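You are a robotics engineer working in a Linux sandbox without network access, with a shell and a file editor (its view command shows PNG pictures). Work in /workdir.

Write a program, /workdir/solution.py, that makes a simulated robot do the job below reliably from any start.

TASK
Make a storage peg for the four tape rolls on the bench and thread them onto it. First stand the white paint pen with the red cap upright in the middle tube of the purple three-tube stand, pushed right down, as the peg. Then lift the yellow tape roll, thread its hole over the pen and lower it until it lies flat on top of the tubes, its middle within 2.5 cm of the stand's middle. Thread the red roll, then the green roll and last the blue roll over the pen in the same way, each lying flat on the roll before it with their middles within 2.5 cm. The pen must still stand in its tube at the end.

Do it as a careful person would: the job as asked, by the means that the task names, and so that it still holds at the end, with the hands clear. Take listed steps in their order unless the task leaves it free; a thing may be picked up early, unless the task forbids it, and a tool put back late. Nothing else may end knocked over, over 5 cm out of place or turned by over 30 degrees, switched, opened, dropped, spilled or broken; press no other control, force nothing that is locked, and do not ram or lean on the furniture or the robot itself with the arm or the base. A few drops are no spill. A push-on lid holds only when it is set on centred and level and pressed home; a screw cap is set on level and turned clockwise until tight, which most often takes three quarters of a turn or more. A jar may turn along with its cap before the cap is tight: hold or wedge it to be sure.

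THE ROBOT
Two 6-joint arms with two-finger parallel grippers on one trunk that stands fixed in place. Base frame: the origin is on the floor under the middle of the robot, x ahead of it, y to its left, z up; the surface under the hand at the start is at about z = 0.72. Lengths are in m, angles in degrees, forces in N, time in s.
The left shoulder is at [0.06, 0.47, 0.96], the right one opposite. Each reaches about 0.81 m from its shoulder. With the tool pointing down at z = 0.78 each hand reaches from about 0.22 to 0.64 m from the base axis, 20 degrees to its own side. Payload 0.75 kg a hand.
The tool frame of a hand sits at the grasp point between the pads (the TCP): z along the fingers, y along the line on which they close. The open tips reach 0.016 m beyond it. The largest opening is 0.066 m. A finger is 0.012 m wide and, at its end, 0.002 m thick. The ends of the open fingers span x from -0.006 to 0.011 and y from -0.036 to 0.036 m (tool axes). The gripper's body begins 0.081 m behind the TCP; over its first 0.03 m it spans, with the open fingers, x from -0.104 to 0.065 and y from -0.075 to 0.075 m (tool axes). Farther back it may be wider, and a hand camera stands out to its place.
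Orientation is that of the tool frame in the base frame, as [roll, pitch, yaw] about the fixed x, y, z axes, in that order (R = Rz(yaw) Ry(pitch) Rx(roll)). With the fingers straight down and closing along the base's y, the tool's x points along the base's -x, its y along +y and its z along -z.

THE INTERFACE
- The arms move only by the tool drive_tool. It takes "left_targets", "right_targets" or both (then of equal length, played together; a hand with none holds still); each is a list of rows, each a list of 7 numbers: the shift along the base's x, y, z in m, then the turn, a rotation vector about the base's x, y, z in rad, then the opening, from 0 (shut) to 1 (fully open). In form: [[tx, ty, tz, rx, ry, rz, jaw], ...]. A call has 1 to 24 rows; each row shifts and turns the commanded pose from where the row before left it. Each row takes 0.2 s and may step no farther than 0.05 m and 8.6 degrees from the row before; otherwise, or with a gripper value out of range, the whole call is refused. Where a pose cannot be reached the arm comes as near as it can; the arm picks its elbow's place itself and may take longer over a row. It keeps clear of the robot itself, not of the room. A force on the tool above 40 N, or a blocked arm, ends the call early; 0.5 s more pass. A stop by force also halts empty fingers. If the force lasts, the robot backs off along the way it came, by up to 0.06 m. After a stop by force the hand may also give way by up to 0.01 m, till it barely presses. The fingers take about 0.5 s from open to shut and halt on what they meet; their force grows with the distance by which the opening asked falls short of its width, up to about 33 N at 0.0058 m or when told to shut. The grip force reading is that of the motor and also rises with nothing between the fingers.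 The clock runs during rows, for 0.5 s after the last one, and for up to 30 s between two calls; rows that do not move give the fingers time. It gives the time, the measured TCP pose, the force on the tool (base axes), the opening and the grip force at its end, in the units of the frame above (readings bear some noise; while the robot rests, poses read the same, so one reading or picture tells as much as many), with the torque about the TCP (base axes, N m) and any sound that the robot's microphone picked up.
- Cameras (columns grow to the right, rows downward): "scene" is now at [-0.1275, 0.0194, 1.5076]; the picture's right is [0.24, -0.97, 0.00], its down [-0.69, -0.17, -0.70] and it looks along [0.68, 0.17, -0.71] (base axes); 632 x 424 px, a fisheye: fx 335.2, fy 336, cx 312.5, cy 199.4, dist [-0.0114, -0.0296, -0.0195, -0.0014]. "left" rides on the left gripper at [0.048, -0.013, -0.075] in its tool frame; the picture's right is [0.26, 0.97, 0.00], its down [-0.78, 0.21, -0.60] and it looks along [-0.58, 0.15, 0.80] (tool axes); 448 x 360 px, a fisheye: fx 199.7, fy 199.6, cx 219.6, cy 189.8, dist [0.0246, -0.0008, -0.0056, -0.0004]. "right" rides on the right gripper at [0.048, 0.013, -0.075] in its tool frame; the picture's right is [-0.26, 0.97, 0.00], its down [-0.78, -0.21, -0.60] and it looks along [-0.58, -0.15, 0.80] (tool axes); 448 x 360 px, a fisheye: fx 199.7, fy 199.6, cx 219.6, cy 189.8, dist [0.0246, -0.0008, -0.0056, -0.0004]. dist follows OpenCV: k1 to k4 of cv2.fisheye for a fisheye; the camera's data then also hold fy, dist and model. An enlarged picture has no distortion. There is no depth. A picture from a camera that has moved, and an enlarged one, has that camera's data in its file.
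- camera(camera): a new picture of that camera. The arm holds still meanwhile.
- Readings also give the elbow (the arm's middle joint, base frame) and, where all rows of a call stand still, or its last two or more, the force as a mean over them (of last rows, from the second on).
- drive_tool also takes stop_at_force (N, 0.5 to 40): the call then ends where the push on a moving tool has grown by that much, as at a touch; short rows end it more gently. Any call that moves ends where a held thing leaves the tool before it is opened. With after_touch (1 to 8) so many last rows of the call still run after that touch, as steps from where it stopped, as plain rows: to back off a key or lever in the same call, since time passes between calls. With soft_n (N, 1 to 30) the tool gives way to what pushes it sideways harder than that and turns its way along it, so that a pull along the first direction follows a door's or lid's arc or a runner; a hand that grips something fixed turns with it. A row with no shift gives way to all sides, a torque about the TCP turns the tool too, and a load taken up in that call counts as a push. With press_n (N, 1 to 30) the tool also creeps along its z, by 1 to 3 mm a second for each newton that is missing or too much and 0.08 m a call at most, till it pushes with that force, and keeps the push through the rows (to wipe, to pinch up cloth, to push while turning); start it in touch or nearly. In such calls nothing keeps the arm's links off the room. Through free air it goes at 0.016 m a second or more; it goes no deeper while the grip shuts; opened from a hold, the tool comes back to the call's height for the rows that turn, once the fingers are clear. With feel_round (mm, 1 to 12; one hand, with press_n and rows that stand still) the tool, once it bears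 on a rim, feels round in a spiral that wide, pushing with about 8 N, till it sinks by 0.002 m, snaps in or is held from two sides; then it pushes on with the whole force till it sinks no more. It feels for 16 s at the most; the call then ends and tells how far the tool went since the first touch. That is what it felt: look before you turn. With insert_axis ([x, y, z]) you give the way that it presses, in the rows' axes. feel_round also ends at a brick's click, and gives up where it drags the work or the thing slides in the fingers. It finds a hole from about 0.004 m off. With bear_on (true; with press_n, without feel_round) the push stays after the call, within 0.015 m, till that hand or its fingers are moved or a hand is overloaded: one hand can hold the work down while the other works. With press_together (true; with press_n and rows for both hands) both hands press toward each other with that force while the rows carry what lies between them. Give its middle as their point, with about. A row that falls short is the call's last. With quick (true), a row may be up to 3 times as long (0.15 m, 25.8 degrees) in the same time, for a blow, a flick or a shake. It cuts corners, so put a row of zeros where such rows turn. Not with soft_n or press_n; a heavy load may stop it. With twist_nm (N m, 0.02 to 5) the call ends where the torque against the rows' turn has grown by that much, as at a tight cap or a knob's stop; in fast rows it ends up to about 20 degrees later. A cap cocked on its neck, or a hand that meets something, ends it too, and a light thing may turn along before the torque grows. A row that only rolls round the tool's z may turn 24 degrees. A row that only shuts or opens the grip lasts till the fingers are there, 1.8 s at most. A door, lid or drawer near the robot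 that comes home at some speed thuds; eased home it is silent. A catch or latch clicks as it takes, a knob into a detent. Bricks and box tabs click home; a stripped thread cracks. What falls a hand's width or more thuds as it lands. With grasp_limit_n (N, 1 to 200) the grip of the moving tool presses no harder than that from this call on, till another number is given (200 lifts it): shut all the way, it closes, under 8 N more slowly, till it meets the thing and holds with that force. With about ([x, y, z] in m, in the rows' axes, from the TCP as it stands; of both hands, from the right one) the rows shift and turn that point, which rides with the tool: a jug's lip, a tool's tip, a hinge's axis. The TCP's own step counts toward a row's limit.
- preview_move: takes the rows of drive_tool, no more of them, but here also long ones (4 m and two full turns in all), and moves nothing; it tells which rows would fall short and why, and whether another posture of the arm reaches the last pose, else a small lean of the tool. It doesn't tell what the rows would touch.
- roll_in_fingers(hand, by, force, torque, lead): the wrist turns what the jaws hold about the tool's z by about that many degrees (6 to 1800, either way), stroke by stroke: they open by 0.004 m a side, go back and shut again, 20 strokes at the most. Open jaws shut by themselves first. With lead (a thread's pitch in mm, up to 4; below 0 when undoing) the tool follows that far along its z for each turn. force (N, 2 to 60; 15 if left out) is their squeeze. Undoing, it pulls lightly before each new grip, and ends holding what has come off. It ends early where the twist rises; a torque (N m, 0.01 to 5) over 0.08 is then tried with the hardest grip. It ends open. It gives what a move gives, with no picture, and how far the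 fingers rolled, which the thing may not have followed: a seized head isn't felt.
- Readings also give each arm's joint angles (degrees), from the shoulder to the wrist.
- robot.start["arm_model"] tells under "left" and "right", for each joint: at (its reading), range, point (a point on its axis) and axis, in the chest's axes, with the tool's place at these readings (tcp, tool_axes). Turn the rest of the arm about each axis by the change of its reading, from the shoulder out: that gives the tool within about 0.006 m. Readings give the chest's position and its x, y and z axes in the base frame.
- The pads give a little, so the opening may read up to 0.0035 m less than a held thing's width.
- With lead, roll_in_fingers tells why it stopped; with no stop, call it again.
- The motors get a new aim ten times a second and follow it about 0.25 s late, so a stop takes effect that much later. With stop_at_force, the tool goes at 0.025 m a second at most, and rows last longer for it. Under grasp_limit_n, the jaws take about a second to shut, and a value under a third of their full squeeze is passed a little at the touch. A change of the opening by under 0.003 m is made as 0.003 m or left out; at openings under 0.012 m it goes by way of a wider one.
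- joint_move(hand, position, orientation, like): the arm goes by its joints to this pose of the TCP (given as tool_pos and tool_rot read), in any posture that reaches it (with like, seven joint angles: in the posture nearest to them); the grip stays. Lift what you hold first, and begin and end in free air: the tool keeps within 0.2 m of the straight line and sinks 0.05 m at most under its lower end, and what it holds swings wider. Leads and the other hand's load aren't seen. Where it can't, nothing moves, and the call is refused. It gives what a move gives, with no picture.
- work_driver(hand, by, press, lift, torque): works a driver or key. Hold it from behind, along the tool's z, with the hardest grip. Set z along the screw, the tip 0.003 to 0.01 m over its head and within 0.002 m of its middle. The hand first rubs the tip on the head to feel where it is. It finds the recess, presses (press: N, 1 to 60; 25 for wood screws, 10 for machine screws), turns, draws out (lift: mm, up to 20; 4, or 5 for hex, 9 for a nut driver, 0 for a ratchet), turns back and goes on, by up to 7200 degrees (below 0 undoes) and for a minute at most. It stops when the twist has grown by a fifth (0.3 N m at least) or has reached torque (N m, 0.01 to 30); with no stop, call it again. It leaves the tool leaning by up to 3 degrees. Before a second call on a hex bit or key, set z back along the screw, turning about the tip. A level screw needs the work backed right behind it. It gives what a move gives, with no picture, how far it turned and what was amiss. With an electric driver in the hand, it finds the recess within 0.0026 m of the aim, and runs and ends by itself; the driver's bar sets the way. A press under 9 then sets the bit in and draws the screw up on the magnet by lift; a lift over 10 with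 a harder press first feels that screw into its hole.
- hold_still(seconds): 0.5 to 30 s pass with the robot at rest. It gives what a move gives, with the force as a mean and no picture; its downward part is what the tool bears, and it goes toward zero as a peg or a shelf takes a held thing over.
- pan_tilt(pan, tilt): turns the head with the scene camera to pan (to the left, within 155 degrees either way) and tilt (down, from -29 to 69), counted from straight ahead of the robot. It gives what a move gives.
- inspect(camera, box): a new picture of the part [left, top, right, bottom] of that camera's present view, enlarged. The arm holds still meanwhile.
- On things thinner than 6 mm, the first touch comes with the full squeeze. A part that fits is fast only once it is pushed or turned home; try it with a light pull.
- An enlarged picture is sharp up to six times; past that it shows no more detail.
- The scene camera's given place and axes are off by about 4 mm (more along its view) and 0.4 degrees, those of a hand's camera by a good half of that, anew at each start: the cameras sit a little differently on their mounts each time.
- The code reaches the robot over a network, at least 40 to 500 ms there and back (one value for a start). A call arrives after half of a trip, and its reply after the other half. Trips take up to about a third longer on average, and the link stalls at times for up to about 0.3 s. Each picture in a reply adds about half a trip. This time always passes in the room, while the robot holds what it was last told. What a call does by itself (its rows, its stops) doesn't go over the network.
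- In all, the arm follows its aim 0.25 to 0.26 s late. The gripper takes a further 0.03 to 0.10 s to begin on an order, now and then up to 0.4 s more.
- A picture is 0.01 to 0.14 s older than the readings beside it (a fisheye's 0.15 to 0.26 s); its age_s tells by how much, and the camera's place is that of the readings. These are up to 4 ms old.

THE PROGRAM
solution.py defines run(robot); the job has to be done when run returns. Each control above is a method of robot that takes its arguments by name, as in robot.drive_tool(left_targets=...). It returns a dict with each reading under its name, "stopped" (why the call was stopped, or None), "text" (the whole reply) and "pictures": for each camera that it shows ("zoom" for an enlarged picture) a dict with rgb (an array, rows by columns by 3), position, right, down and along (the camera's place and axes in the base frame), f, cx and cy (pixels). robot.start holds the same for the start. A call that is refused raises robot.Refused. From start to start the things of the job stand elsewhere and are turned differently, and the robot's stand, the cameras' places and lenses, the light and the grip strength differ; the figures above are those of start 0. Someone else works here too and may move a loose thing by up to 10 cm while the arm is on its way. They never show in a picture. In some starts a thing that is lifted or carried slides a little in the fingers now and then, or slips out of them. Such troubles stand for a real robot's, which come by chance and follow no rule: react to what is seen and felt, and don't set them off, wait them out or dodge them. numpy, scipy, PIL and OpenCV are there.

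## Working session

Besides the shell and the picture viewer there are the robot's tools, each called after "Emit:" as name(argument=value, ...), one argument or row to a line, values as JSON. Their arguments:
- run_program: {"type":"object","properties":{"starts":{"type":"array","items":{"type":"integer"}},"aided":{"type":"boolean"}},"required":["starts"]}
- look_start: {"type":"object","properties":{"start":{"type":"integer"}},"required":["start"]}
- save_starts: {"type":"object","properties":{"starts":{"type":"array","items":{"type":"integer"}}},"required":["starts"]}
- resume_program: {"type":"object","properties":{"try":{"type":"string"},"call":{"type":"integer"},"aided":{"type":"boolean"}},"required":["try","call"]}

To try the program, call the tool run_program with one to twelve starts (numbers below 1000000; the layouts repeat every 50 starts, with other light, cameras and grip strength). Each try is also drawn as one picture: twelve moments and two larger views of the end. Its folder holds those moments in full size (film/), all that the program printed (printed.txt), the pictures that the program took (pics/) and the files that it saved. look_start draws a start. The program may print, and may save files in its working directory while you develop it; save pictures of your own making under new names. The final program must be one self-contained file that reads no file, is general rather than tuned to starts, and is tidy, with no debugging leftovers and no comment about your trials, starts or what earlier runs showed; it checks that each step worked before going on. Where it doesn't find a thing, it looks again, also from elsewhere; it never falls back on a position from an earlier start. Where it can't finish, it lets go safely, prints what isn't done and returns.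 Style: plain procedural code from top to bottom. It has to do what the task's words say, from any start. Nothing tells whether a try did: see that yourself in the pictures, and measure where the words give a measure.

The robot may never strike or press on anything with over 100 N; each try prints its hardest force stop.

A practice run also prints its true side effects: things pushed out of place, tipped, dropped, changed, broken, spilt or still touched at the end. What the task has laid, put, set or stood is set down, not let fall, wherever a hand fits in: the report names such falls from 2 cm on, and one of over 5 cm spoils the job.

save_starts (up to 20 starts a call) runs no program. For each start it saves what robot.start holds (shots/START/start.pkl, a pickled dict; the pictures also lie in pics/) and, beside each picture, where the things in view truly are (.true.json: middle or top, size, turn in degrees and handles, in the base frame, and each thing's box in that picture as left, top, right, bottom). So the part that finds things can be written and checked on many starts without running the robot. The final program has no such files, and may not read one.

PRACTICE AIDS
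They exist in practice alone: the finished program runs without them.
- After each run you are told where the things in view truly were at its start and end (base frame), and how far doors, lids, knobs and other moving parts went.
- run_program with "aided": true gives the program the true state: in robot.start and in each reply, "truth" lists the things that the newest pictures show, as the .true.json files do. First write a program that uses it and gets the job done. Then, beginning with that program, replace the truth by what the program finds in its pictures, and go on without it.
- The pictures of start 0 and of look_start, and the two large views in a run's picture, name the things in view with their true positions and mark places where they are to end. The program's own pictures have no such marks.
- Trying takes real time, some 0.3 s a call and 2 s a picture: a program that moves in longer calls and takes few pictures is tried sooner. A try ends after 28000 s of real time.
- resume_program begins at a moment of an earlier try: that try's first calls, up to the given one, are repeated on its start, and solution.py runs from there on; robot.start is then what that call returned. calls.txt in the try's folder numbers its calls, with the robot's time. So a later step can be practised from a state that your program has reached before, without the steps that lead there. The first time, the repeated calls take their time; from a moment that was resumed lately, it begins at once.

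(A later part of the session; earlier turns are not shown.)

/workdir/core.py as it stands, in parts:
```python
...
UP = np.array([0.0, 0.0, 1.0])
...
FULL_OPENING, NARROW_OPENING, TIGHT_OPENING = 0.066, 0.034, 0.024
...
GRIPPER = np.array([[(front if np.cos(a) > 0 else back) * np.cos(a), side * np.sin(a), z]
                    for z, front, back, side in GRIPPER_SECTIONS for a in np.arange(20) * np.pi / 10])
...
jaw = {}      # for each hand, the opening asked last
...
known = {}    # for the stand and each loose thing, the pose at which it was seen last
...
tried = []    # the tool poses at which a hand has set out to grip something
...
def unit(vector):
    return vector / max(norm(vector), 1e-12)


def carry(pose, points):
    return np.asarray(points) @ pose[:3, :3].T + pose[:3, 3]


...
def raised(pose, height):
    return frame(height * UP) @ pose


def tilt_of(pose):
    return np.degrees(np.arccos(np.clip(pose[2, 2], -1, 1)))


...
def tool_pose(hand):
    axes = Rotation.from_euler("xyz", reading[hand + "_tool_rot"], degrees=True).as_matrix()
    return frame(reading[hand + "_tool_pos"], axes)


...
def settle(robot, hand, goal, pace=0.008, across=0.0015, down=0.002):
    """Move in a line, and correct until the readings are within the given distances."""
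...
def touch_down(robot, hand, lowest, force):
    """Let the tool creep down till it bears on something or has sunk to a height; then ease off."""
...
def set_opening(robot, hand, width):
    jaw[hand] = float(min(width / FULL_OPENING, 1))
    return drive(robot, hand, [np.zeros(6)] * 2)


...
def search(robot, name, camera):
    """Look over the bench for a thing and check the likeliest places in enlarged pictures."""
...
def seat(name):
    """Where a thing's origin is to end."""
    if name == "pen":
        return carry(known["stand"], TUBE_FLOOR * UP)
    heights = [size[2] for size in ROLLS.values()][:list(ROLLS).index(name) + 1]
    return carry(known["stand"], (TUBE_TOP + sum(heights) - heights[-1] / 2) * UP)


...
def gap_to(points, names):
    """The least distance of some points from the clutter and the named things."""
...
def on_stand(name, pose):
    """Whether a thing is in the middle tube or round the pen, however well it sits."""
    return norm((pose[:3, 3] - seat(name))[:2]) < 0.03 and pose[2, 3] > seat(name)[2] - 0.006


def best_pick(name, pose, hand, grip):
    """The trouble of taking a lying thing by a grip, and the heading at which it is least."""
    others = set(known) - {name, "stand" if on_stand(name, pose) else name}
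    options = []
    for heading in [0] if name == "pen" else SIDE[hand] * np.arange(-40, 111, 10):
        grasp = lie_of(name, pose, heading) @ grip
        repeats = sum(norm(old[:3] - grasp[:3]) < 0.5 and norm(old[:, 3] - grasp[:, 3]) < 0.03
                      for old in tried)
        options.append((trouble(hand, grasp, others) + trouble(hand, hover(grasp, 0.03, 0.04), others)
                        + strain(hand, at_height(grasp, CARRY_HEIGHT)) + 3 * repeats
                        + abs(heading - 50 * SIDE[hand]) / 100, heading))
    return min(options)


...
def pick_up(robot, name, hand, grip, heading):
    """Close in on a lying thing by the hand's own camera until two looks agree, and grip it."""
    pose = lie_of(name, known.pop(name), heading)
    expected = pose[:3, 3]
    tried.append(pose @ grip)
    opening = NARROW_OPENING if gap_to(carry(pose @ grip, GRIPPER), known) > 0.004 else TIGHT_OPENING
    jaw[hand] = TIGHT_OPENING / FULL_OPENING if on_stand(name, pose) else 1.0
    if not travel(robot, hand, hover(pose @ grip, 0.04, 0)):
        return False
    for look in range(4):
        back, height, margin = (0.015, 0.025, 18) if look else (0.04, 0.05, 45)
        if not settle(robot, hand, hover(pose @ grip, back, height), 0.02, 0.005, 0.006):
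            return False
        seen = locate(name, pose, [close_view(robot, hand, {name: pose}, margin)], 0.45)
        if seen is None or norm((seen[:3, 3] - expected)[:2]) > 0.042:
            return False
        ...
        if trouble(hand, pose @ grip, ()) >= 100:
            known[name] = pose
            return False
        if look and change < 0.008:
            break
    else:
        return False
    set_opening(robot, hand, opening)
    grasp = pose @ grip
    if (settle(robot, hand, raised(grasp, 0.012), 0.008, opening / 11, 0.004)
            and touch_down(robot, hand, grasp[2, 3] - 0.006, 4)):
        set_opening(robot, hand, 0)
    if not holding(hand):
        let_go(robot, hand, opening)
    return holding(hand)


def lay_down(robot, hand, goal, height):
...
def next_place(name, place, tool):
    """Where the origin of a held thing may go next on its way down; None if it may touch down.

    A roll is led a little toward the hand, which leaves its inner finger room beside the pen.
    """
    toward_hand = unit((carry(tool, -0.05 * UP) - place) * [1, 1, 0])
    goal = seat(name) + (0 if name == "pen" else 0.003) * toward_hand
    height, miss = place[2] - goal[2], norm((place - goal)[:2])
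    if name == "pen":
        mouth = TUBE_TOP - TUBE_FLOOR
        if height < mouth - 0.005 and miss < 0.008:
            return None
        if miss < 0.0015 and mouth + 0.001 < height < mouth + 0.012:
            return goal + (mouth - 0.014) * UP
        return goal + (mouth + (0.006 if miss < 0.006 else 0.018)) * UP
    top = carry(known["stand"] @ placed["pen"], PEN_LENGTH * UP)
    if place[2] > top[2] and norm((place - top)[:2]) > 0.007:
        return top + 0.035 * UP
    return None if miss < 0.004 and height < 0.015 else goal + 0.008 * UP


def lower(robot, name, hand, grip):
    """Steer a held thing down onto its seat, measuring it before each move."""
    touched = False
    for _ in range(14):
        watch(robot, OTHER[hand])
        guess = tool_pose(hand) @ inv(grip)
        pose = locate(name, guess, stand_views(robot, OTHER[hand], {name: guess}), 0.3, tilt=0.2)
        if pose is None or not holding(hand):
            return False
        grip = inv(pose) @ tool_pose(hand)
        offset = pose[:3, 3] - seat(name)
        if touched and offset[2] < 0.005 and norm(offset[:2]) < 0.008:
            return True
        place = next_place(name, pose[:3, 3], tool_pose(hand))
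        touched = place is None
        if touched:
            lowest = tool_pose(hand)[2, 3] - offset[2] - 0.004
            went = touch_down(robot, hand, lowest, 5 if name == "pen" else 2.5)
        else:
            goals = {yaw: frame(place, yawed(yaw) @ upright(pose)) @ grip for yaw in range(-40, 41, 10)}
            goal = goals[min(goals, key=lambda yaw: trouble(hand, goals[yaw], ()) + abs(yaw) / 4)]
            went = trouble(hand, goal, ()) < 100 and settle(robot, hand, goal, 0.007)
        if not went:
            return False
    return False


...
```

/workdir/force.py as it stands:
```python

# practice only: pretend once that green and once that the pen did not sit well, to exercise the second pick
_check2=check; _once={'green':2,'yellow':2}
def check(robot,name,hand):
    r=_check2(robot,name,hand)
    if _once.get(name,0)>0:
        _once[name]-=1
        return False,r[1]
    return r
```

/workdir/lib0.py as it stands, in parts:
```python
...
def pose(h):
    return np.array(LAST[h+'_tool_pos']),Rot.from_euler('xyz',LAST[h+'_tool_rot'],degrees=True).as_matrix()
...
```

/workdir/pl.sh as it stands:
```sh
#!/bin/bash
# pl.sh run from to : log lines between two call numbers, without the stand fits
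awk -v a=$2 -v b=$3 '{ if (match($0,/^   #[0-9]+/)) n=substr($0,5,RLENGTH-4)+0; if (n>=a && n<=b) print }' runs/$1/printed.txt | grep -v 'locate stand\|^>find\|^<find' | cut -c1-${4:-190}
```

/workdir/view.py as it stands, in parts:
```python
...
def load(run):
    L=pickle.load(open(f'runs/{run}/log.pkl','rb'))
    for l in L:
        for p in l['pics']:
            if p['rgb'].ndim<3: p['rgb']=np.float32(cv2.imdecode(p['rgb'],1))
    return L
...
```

View /workdir/m.png

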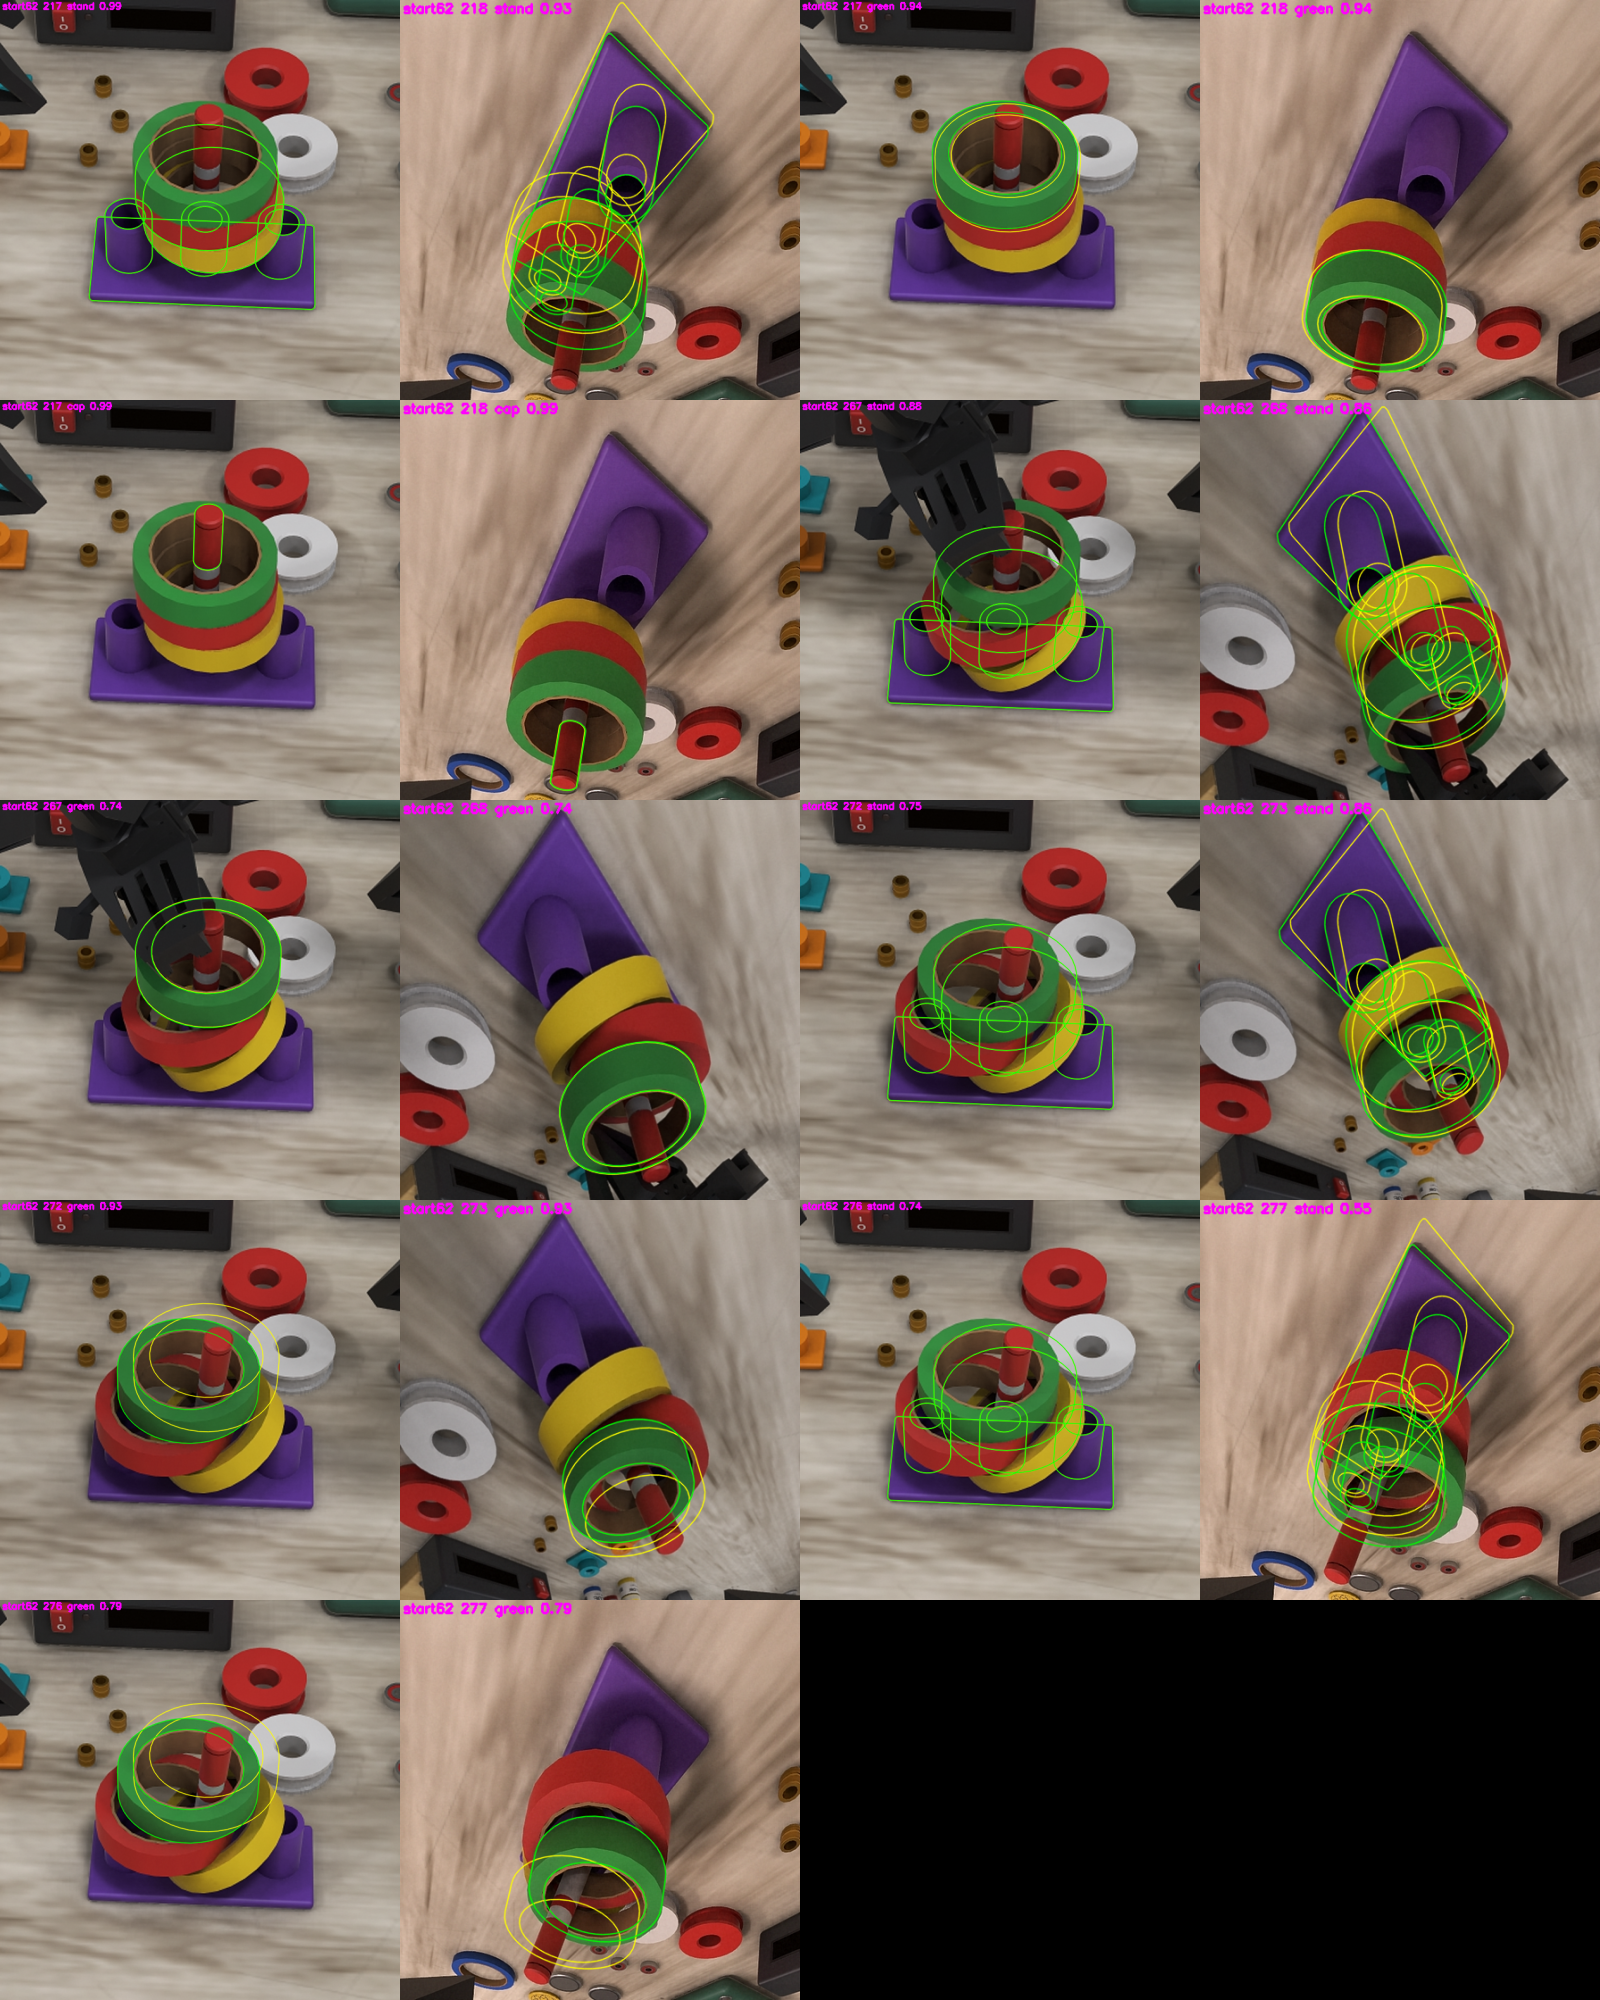

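```bash
cd /workdir; cat > t19.py <<'E'
import re,glob,pickle,numpy as np,sys
for d in sorted(sum([glob.glob(f'runs/{r}_start*') for r in sys.argv[1:]],[])):
    L=open(d+'/printed.txt').read().split('\n'); out=[]; chk=False; last=None
    for l in L:
        if l.startswith('>check'): chk=True
        if l.startswith('<check'): chk=False
        if l.startswith('MEASURE') and ' cap ' not in l:
            m=re.search(r'\] (\w+) sup.*?off \[(.*?)\] ax \[(.*?)\]',l); v=np.array(m.group(2).split(),float)
            if chk: out.append(f"{m.group(1)[0]} {last[0]:4.1f},{last[1]:4.1f}>{v[0]:4.1f},{v[1]:4.1f}")
            else: last=v
    log=pickle.load(open(d+'/log.pkl','rb')); T=[l['truth'] for l in log if l['truth']]
    end=''
    for t in T[::-1]:
        w=[x for x in t if 'well' in x['name']]; y=[x for x in t if x['name']=='tape roll' and abs(x['centre'][2]-0.778)<0.003]
        if w and y: end=np.round((np.array(y[0]['centre'])-w[0]['top'])[:2]*1000); break
    print(d[5:],' | '.join(out[1:]),'END y',end)
E
python3 t19.py 015 021 022 023
```

```text
015_start10  END y [ 7. -4.]
015_start11  END y [-3. -1.]
015_start16  END y [-3.  3.]
015_start23  END y [ 0. -1.]
015_start6  END y [ 7. -4.]
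015_start9  END y [ 4. -2.]
021_start11 y -0.5, 1.2>-0.4, 1.7 | r  5.7, 1.0> 5.8, 1.3 | g  1.4, 0.3> 1.6, 0.4 | b  1.9,-1.2> 1.9,-0.9 END y [0. 1.]
021_start13 y  4.4, 1.2> 4.4, 1.7 | r  2.4, 0.5> 2.2,-0.1 | g  3.7, 1.9> 4.0, 1.1 | b  6.4,-0.7> 5.2,-1.1 END y [5. 3.]
021_start26 y  4.4,-4.1> 3.9,-4.1 | r  0.4,-0.5> 0.4,-0.3 | g  4.6,-1.9> 5.1,-1.2 | b  5.3, 0.6> 4.3, 0.2 END y [ 4. -4.]
021_start39 y  3.7, 3.7> 3.8, 4.4 | r  2.7, 3.4> 1.7, 3.5 | g  3.7,-0.9> 3.8,-0.1 | b  5.9,-17.9>40.1,78.1 | b  6.5, 7.1>40.4,76.5 | b -1.6,-3.6>-1.9,-3.8 END y [4. 5.]
021_start6 y  1.5, 3.1> 1.4, 2.8 | r  2.1,-1.3> 1.2,-2.7 | g  4.9, 0.2> 3.8,-0.0 | b  5.0,-0.9> 5.0,-0.8 END y [1. 3.]
021_start9 y  6.6, 1.4> 6.5, 1.4 | r  3.9,-0.4> 4.1,-0.5 | g  5.9,-2.0> 5.4,-2.1 | b  3.8,-2.3> 4.4,-2.0 END y [7. 1.]
022_start1 y  3.0, 3.6> 2.9, 3.9 | r  4.0, 1.2> 4.0, 1.5 | g  4.6,-4.2> 5.0,-4.1 | b -1.1, 1.3>-0.8, 1.4 END y [3. 4.]
022_start20 y  1.3, 1.3> 1.1, 2.4 | r  5.9,-3.3> 5.6,-3.2 | g -0.2,-1.9>-0.1,-2.0 | b  6.5,-1.6> 4.8,-2.1 END y [3. 3.]
022_start23 y  2.2, 2.7> 2.1, 3.4 | r  3.2,-2.2> 2.8,-1.7 | g  5.1,-0.1> 4.8, 0.4 | b  5.4,-1.9> 5.2,-2.0 END y [2. 3.]
022_start29 y  2.9, 0.2> 1.8, 0.0 | r  1.7, 1.6> 0.7, 1.2 | g  3.6, 2.3> 2.9, 2.6 | b  2.3,-0.8>-2.2,-1.8 END y [2. 2.]
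022_start3 y  6.1,-1.3> 6.0,-1.5 | r  6.3, 3.0> 6.1, 3.2 | g  3.3, 4.8> 3.5, 5.2 | b  0.3, 3.5> 0.1, 3.0 END y [ 6. -2.]
022_start33 y  4.2, 1.9> 4.4, 2.1 | r  3.7, 1.3> 3.5, 1.4 | g  3.4,-2.1> 3.2,-1.7 | b -1.4,-1.1>-1.0,-0.4 END y [4. 2.]
022_start38 y  5.4, 0.6> 5.6, 0.4 | r  4.1,-0.9> 3.1,-1.0 | g  4.2, 0.7> 4.3, 0.8 | b  5.2,-3.5> 4.0,-3.7 END y [5. 0.]
022_start39 y  4.8, 3.9> 4.4, 4.1 | r  6.4, 2.3> 6.2, 2.8 | g  5.1, 1.2> 5.0, 1.7 | b  2.6, 1.8> 2.8, 2.3 END y [5. 5.]
023_start51 y  5.2,-2.8> 3.2,-2.9 | y  5.2,-2.8> 2.9,-2.9 | y -0.2, 1.6>-0.9, 2.2 | r  1.6, 3.4> 2.0, 3.9 | g  5.6, 1.5> 5.5, 1.8 | g  5.6, 1.5> 5.1, 1.7 | g  0.6, 3.1> 1.6, 3.5 | b  3.1, 1.3> 2.4, 1.4 END y [1. 3.]
023_start62 y  1.5, 1.8> 1.6, 2.1 | y  1.5, 1.8> 1.6, 2.0 | y  0.6,-4.8> 0.3,-4.7 | r  1.3,-0.5> 1.4, 0.2 | g  1.9, 1.1> 2.3, 1.8 | g  1.9, 1.1> 2.1, 1.8 | g  4.0,-1.2> 6.8,11.0 | g  4.0,-1.2> 9.0,11.0 END y [-5. 25.]
023_start74 y  2.2, 2.8> 2.2, 2.7 | y  2.2, 2.8> 2.0, 2.7 | y  7.0, 1.5> 7.0, 1.8 | r  5.8,-2.9> 6.1,-2.9 | g  6.0,-0.6> 5.4,-0.0 | g  6.0,-0.6> 5.3, 0.0 | g  2.6, 2.0> 3.1, 2.4 | b  5.9,-2.0> 2.0,-0.7 END y [7. 2.]
```

```bash
cd /workdir; cat > t20.py <<'E'
import glob,pickle,numpy as np,sys
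for d in sorted(sum([glob.glob(f'runs/{r}_start*') for r in sys.argv[1:]],[])):
    try: log=pickle.load(open(d+'/log.pkl','rb'))
    except Exception: continue
    out=[]; last=None
    for l in log:
        p=[x for x in (l['truth'] or []) if x['name']=='paint pen' and abs(x['centre'][1])<0.4]
        if p and 'pen' in l.get('placed',{}):
            s=(len(l['placed']),p[0]['tilt'])
            if s!=last and (s[1]>0 or (last and last[1]>0)): out.append(f"{s[0]}:{s[1]}@{l['pics'][0]['id']}")
            last=s
    print(d[5:],' '.join(out))
E
python3 t20.py 013 014 015 021 022 023
```

```text
015_start10 1:1@140 1:0@144 1:8@157 2:8@161 2:9@200 3:9@204 4:9@282
015_start11 
015_start16 
015_start23 
015_start6 1:1@117 1:0@118 1:10@130 2:10@134 3:10@176 4:10@242
015_start9 1:9@93 2:9@97 3:9@140 4:9@182
021_start11 
021_start13 
021_start26 
021_start39 4:10@198
021_start6 3:9@233 4:9@237
021_start9 
022_start1 
022_start20 
022_start23 
022_start29 
022_start3 
022_start33 
022_start38 
022_start39 
023_start51 3:1@269 3:0@279
023_start62 3:1@249 3:10@272
023_start74 
```

```bash
cd /workdir; python3 - <<'E'
s=open('core.py').read()
def rep(a,b):
    global s
    assert s.count(a)==1,(s.count(a),a)
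    s=s.replace(a,b)
rep('''    grasp = pose @ grip
    if (settle(robot, hand, raised(grasp, 0.012), 0.008, opening / 11, 0.004)
            and touch_down(robot, hand, grasp[2, 3] - 0.006, 4)):
        set_opening(robot, hand, 0)
''','''    grasp = pose @ grip
    there = settle(robot, hand, raised(grasp, 0.012), 0.008, opening / 11, 0.004)
    if there and stacked:
        there = settle(robot, hand, raised(grasp, 0.003), 0.004, 0.003, 0.0015)
    elif there:
        there = touch_down(robot, hand, grasp[2, 3] - 0.006, 4)
    if there:
        set_opening(robot, hand, 0)
''')
rep('''    expected = pose[:3, 3]
    tried.append(pose @ grip)
    opening = NARROW_OPENING if gap_to(carry(pose @ grip, GRIPPER), known) > 0.004 else TIGHT_OPENING
    jaw[hand] = TIGHT_OPENING / FULL_OPENING if on_stand(name, pose) else 1.0
''','''    expected, stacked = pose[:3, 3], on_stand(name, pose)
    tried.append(pose @ grip)
    cramped = stacked or gap_to(carry(pose @ grip, GRIPPER), known) < 0.004
    opening = TIGHT_OPENING if cramped else NARROW_OPENING
    jaw[hand] = TIGHT_OPENING / FULL_OPENING if stacked else 1.0
''')
rep('''    """Close in on a lying thing by the hand's own camera until two looks agree, and grip it."""
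''','''    """Close in on a lying thing by the hand's own camera until two looks agree, and grip it.

    The fingertips feel for the bench; on the stand they stop short of the roll underneath.
    """
''')
rep('''def best_pick(name''','''def off_seat(name, pose):
    """How far across a thing is from its seat; the first roll has half the play along the tubes."""
    x, y, _ = (pose[:3, 3] - seat(name)) @ known["stand"][:3, :3]
    return np.hypot(x, 2 * y if name == "yellow" else y)


def best_pick(name''')
rep('''    A roll is led a little toward the hand, which leaves its inner finger room beside the pen.
    """
    toward_hand = unit((carry(tool, -0.05 * UP) - place) * [1, 1, 0])
    goal = seat(name) + (0 if name == "pen" else 0.003) * toward_hand
''','''    A roll is led a little toward the hand, which leaves its inner finger room beside the pen;
    the first roll not along the tubes, since it only just spans the outer two.
    """
    axes = known["stand"][:3, :3]
    play = {"pen": [0, 0, 0], "yellow": [1, 0, 0]}.get(name, [1, 1, 0])
    goal = seat(name) + 0.003 * axes @ unit((carry(tool, -0.05 * UP) - place) @ axes * play)
''')
rep('''        offset = pose[:3, 3] - seat(name)
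        if touched and offset[2] < 0.005 and norm(offset[:2]) < 0.008:
''','''        height = pose[2, 3] - seat(name)[2]
        if touched and height < 0.005 and off_seat(name, pose) < 0.009:
''')
rep("lowest = tool_pose(hand)[2, 3] - offset[2] - 0.004","lowest = tool_pose(hand)[2, 3] - height - 0.004")
rep('''    offset = pose[:3, 3] - seat(name)
    sits = offset[2] < 0.007 and norm(offset[:2]) < 0.015 and tilt_of(pose) < (12 if name == "pen" else 4)
''','''    sits = (pose[2, 3] < seat(name)[2] + 0.007 and off_seat(name, pose) < 0.016
            and tilt_of(pose) < (12 if name == "pen" else 4))
''')
open('core.py','w').write(s)
E
sed -n '/^def next_place/,/^def bring/p' core.py; ./pl.sh 023_start51 215 275 160 | grep -v "^   #.* r n1[0-9]"
```

```text
def next_place(name, place, tool):
    """Where the origin of a held thing may go next on its way down; None if it may touch down.

    A roll is led a little toward the hand, which leaves its inner finger room beside the pen;
    the first roll not along the tubes, since it only just spans the outer two.
    """
    axes = known["stand"][:3, :3]
    play = {"pen": [0, 0, 0], "yellow": [1, 0, 0]}.get(name, [1, 1, 0])
    goal = seat(name) + 0.003 * axes @ unit((carry(tool, -0.05 * UP) - place) @ axes * play)
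    height, miss = place[2] - goal[2], norm((place - goal)[:2])
    if name == "pen":
        mouth = TUBE_TOP - TUBE_FLOOR
        if height < mouth - 0.005 and miss < 0.008:
            return None
        if miss < 0.0015 and mouth + 0.001 < height < mouth + 0.012:
            return goal + (mouth - 0.014) * UP
        return goal + (mouth + (0.006 if miss < 0.006 else 0.018)) * UP
    top = carry(known["stand"] @ placed["pen"], PEN_LENGTH * UP)
    if place[2] > top[2] and norm((place - top)[:2]) > 0.007:
        return top + 0.035 * UP
    return None if miss < 0.004 and height < 0.015 else goal + 0.008 * UP


def lower(robot, name, hand, grip):
    """Steer a held thing down onto its seat, measuring it before each move."""
    touched = False
    for _ in range(14):
        watch(robot, OTHER[hand])
        guess = tool_pose(hand) @ inv(grip)
        pose = locate(name, guess, stand_views(robot, OTHER[hand], {name: guess}), 0.3, tilt=0.2)
        if pose is None or not holding(hand):
            return False
        grip = inv(pose) @ tool_pose(hand)
        height = pose[2, 3] - seat(name)[2]
        if touched and height < 0.005 and off_seat(name, pose) < 0.009:
            return True
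        place = next_place(name, pose[:3, 3], tool_pose(hand))
        touched = place is None
        if touched:
            lowest = tool_pose(hand)[2, 3] - height - 0.004
            went = touch_down(robot, hand, lowest, 5 if name == "pen" else 2.5)
        else:
            goals = {yaw: frame(place, yawed(yaw) @ upright(pose)) @ grip for yaw in range(-40, 41, 10)}
            goal = goals[min(goals, key=lambda yaw: trouble(hand, goals[yaw], ()) + abs(yaw) / 4)]
            went = trouble(hand, goal, ()) < 100 and settle(robot, hand, goal, 0.007)
        if not went:
            return False
    return False


def bring(robot, name, hand, grip, axes):
   #215 t311.6 l n24 p[0.5255, 0.2815, 0.9247] q[8, 21, 0, 98, 51, 52, -93] F[-14.4, 1.7, 0.9] w0.0077
   #216 t314.0 l n8 p[0.4826, 0.0711, 0.9199] q[34, 31, 0, 84, 47, 43, -76] F[-13.3, 11.0, 1.0] w0.0074
>lower ['green', 'left'] call 216
MEASURE [218, 219] green sup 0.82 off [ 5.4 -0.6 92.6] ax [-2.   2.3] dguess [ 4.9 -4.5 -2.3] tilt 3 ERR [-0.6  0.4  0.6]
   #220 t321.4 l n13 p[0.4775, 0.0732, 0.8382] q[34, 38, 0, 86, 53, 38, -84] F[2.8, -0.3, 4.2] w0.0074
   #221 t322.5 l n1 p[0.4804, 0.0717, 0.8333] q[34, 39, 0, 85, 53, 38, -85] F[-14.2, 10.0, 3.6] w0.0074
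   #222 t323.6 l n1 p[0.4795, 0.0738, 0.8315] q[34, 39, 0, 86, 52, 38, -83] F[13.6, -9.4, -5.7] w0.0074
   #223 t324.5 l n1 p[0.4788, 0.0732, 0.8314] q[34, 39, 0, 86, 53, 38, -84] F[12.9, -10.2, -7.1] w0.0074
MEASURE [224, 225] green sup 0.80 off [1.4 2.8 4. ] ax [0.5 0.3] dguess [ 0.9  0.5 -1. ] tilt 0 ERR [ 0.4 -0.2 -1. ]
   #226 t327.1 l n5 p[0.4806, 0.0723, 0.8322] q[34, 39, 0, 86, 55, 37, -87] F[6.6, -4.6, -0.4] w0.0074 press
   #227 t328.9 l n5 p[0.4826, 0.0712, 0.83] q[34, 40, 0, 87, 57, 36, -89] F[3.6, -1.5, 4.9] w0.0074 press
   #228 t330.6 l n5 p[0.4835, 0.0706, 0.8284] q[34, 40, 0, 87, 58, 35, -90] F[-3.2, 3.3, 9.6] w0.0077 press
   #229 t332.3 l n5 p[0.4835, 0.0706, 0.8283] q[34, 40, 0, 87, 58, 35, -90] F[-0.6, -0.3, 7.4] w0.0077 press
   #230 t333.2 l n1 p[0.4831, 0.0716, 0.8276] q[34, 40, 0, 87, 57, 36, -89] F[0.8, -1.4, -2.2] w0.0077
MEASURE [231, 232] green sup 0.76 off [5.6 1.5 0.2] ax [0.6 0.7] dguess [-0.4  0.9  0.4] tilt 0 ERR [-0.4 -0.5  0.2]
<lower True
   #233 t335.5 l n2 p[0.4823, 0.0716, 0.828] q[34, 40, 0, 87, 57, 36, -89] F[8.8, -5.5, -2.8] w0.0186
   #234 t337.8 l n8 p[0.481, 0.0817, 0.8737] q[33, 34, 0, 87, 51, 40, -82] F[10.6, -7.5, -8.5] w0.0186
<bring True
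   #235 t341.3 l n14 p[0.3339, 0.4758, 0.9982] q[-3, -21, 0, 124, 2, 67, -20] F[13.6, -0.9, 1.6] w0.0186
>check ['green', 'right'] call 235
MEASURE [236, 237] green sup 0.94 off [ 5.5  1.8 -0.3] ax [0.3 0.6] dguess [ 5.5  1.8 -0.3] tilt 0 ERR [ 0.5 -0.2 -0.3]
MEASURE [236, 237] cap sup 0.87 off [-0.9 -1.4 -0.4] ax [-0.4  0. ] dguess [-0.3  0.9  0.5] TRUE [ 0. -1. 61.] tilt 0 ERR [-1.8 -0.3 53.6]
<check [np.True_, True]
>check ['green', 'left'] call 238
   #239 t348.8 l n12 p[0.4132, 0.1748, 0.9484] q[28, 6, 0, 116, 58, 34, -84] F[-10.4, 6.5, 2.3] w0.0659
   #242 t352.8 l n12 p[0.3297, 0.4755, 0.9806] q[-4, -21, 0, 127, 4, 64, -21] F[13.3, -1.0, 0.3] w0.0659
MEASURE [240, 241] green sup 0.96 off [5.1 1.7 0.1] ax [0.3 0.1] dguess [5.1 1.7 0.1] tilt 0 ERR [ 0.1 -0.3  0.1]
MEASURE [240, 241] cap sup 0.99 off [ 0.1 -1.6 -0.9] ax [-0.7  0.2] dguess [ 1.  -0.2 -0.5] TRUE [ 0. -1. 61.] tilt 0 ERR [-1.3 -0.3 53.1]
<check [np.True_, True]
GRIP green left z [0.71, 0.0, -0.71] x [-0.71, 0.0, -0.71] heading 0 cost 2.6
>pick_up ['green', 'left', np.int64(0)] call 244
   #245 t357.9 l n15 p[0.4226, 0.1034, 0.9158] q[59, 24, 0, 97, -55, 49, 94] F[-7.1, 13.7, 2.0] w0.0237
   #246 t358.9 l n1 p[0.4216, 0.0994, 0.9048] q[59, 24, 0, 98, -56, 46, 96] F[-1.1, -2.4, 6.0] w0.0237
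 [247] locate green sup 0.91 [457.6  79.3 814.2] ax[ 0.5 -2.  57.3] d[ 7.1 16.4 -0.   2.1  0.3 -2.8]
   #248 t360.6 l n3 p[0.4483, 0.1158, 0.863] q[55, 30, 0, 99, -61, 42, 99] F[-6.1, 4.1, 4.9] w0.0237
 [249] locate green sup 0.89 [459.1  77.8 814.8] ax[-0.  -2.  57.3] d[ 1.5 -1.4  0.7 -0.  -0.4 -1.5]
   #250 t362.1 l n2 p[0.4488, 0.1159, 0.8625] q[55, 30, 0, 99, -62, 42, 99] F[-5.5, 5.2, 4.2] w0.0237
   #251 t363.8 l n4 p[0.4598, 0.1156, 0.8379] q[54, 34, 0, 97, -65, 40, 102] F[-9.6, 11.3, 4.0] w0.0237
   #252 t365.5 l n5 p[0.4605, 0.1157, 0.8251] q[54, 36, 0, 97, -66, 40, 104] F[-4.8, 5.6, 6.1] w0.0237 press
   #253 t367.2 l n5 p[0.4624, 0.1141, 0.8178] q[54, 37, 0, 97, -69, 39, 107] F[-8.2, 9.3, 12.0] w0.0237 press
   #254 t368.1 l n1 p[0.4616, 0.1143, 0.8171] q[54, 37, 0, 97, -68, 39, 107] F[-1.0, 1.2, -2.3] w0.024
   #255 t369.4 l n2 p[0.4617, 0.1146, 0.8173] q[54, 37, 0, 97, -68, 39, 106] F[3.7, -4.9, 0.4] w0.0102
<pick_up True
>bring ['green', 'left'] call 255
   #256 t375.1 l n24 p[0.4464, 0.1128, 0.9242] q[45, 25, 0, 84, -8, 54, 16] F[-12.5, 10.1, -3.0] w0.0102
   #257 t379.6 l n19 p[0.4842, 0.0651, 0.9254] q[33, 32, 0, 81, 48, 46, -74] F[-1.2, 0.4, 4.5] w0.0102
>lower ['green', 'left'] call 257
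MEASURE [259, 260] green sup 0.76 off [  7.5   1.7 113.2] ax [4.8 7.5] dguess [ 6.   3.5 12.3] tilt 9 ERR [-0.5 -0.3  0.2]
   #261 t385.4 l n5 p[0.4762, 0.0632, 0.8968] q[37, 32, 0, 83, 38, 39, -70] F[1.2, 0.4, 4.4] w0.0102
   #262 t386.3 l n1 p[0.4765, 0.063, 0.8939] q[37, 32, 0, 84, 37, 39, -69] F[1.7, -0.6, 5.8] w0.0102
MEASURE [263, 264] green sup 0.70 off [-0.2 -2.  80. ] ax [-0.5  0.4] dguess [-0.  -1.4  0.8] tilt 0 ERR [0.8 0.  0. ]
   #265 t390.2 l n11 p[0.4726, 0.0656, 0.821] q[37, 39, 0, 87, 46, 32, -80] F[-3.9, 2.9, 2.9] w0.0102
   #266 t391.1 l n1 p[0.4806, 0.0687, 0.8226] q[36, 39, 0, 86, 46, 32, -80] F[-13.9, 9.5, 4.2] w0.0102
   #267 t392.0 l n1 p[0.4801, 0.0682, 0.8224] q[36, 40, 0, 86, 46, 32, -80] F[-7.5, 7.0, 5.3] w0.0102
   #268 t392.9 l n1 p[0.4778, 0.0678, 0.8204] q[36, 40, 0, 86, 46, 32, -80] F[2.5, -1.9, 4.6] w0.0102
MEASURE [269, 270] green sup 0.71 off [0.6 3.2 6.8] ax [ 0.7 -0.4] dguess [ 0.2  0.7 -0.6] tilt 1 ERR [-0.4 -0.8 -0.2]
   #271 t395.6 l n5 p[0.4782, 0.0673, 0.813] q[36, 40, 0, 86, 47, 31, -81] F[-5.2, 5.4, 10.0] w0.0102 press
   #272 t397.3 l n5 p[0.4783, 0.0674, 0.8129] q[36, 40, 0, 86, 47, 31, -81] F[-2.1, 2.0, 7.0] w0.0102 press
   #273 t398.3 l n1 p[0.4778, 0.0678, 0.8126] q[36, 40, 0, 86, 47, 32, -80] F[8.9, -6.1, -3.2] w0.0102
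MEASURE [274, 275] green sup 0.71 off [0.6 3.1 0. ] ax [1.2 0.4] dguess [-0.4 -0.1  1.2] tilt 1 ERR [-0.4  0.1  0. ]
<lower True
```

```bash
cd /workdir; sed -i "s/_once={'green':2,'yellow':2}/_once={'green':2,'yellow':2,'blue':2}/" force.py; cat core.py dbg.py force.py > solution.py; python3 -c "import solution"
```

```text
(no output)
```

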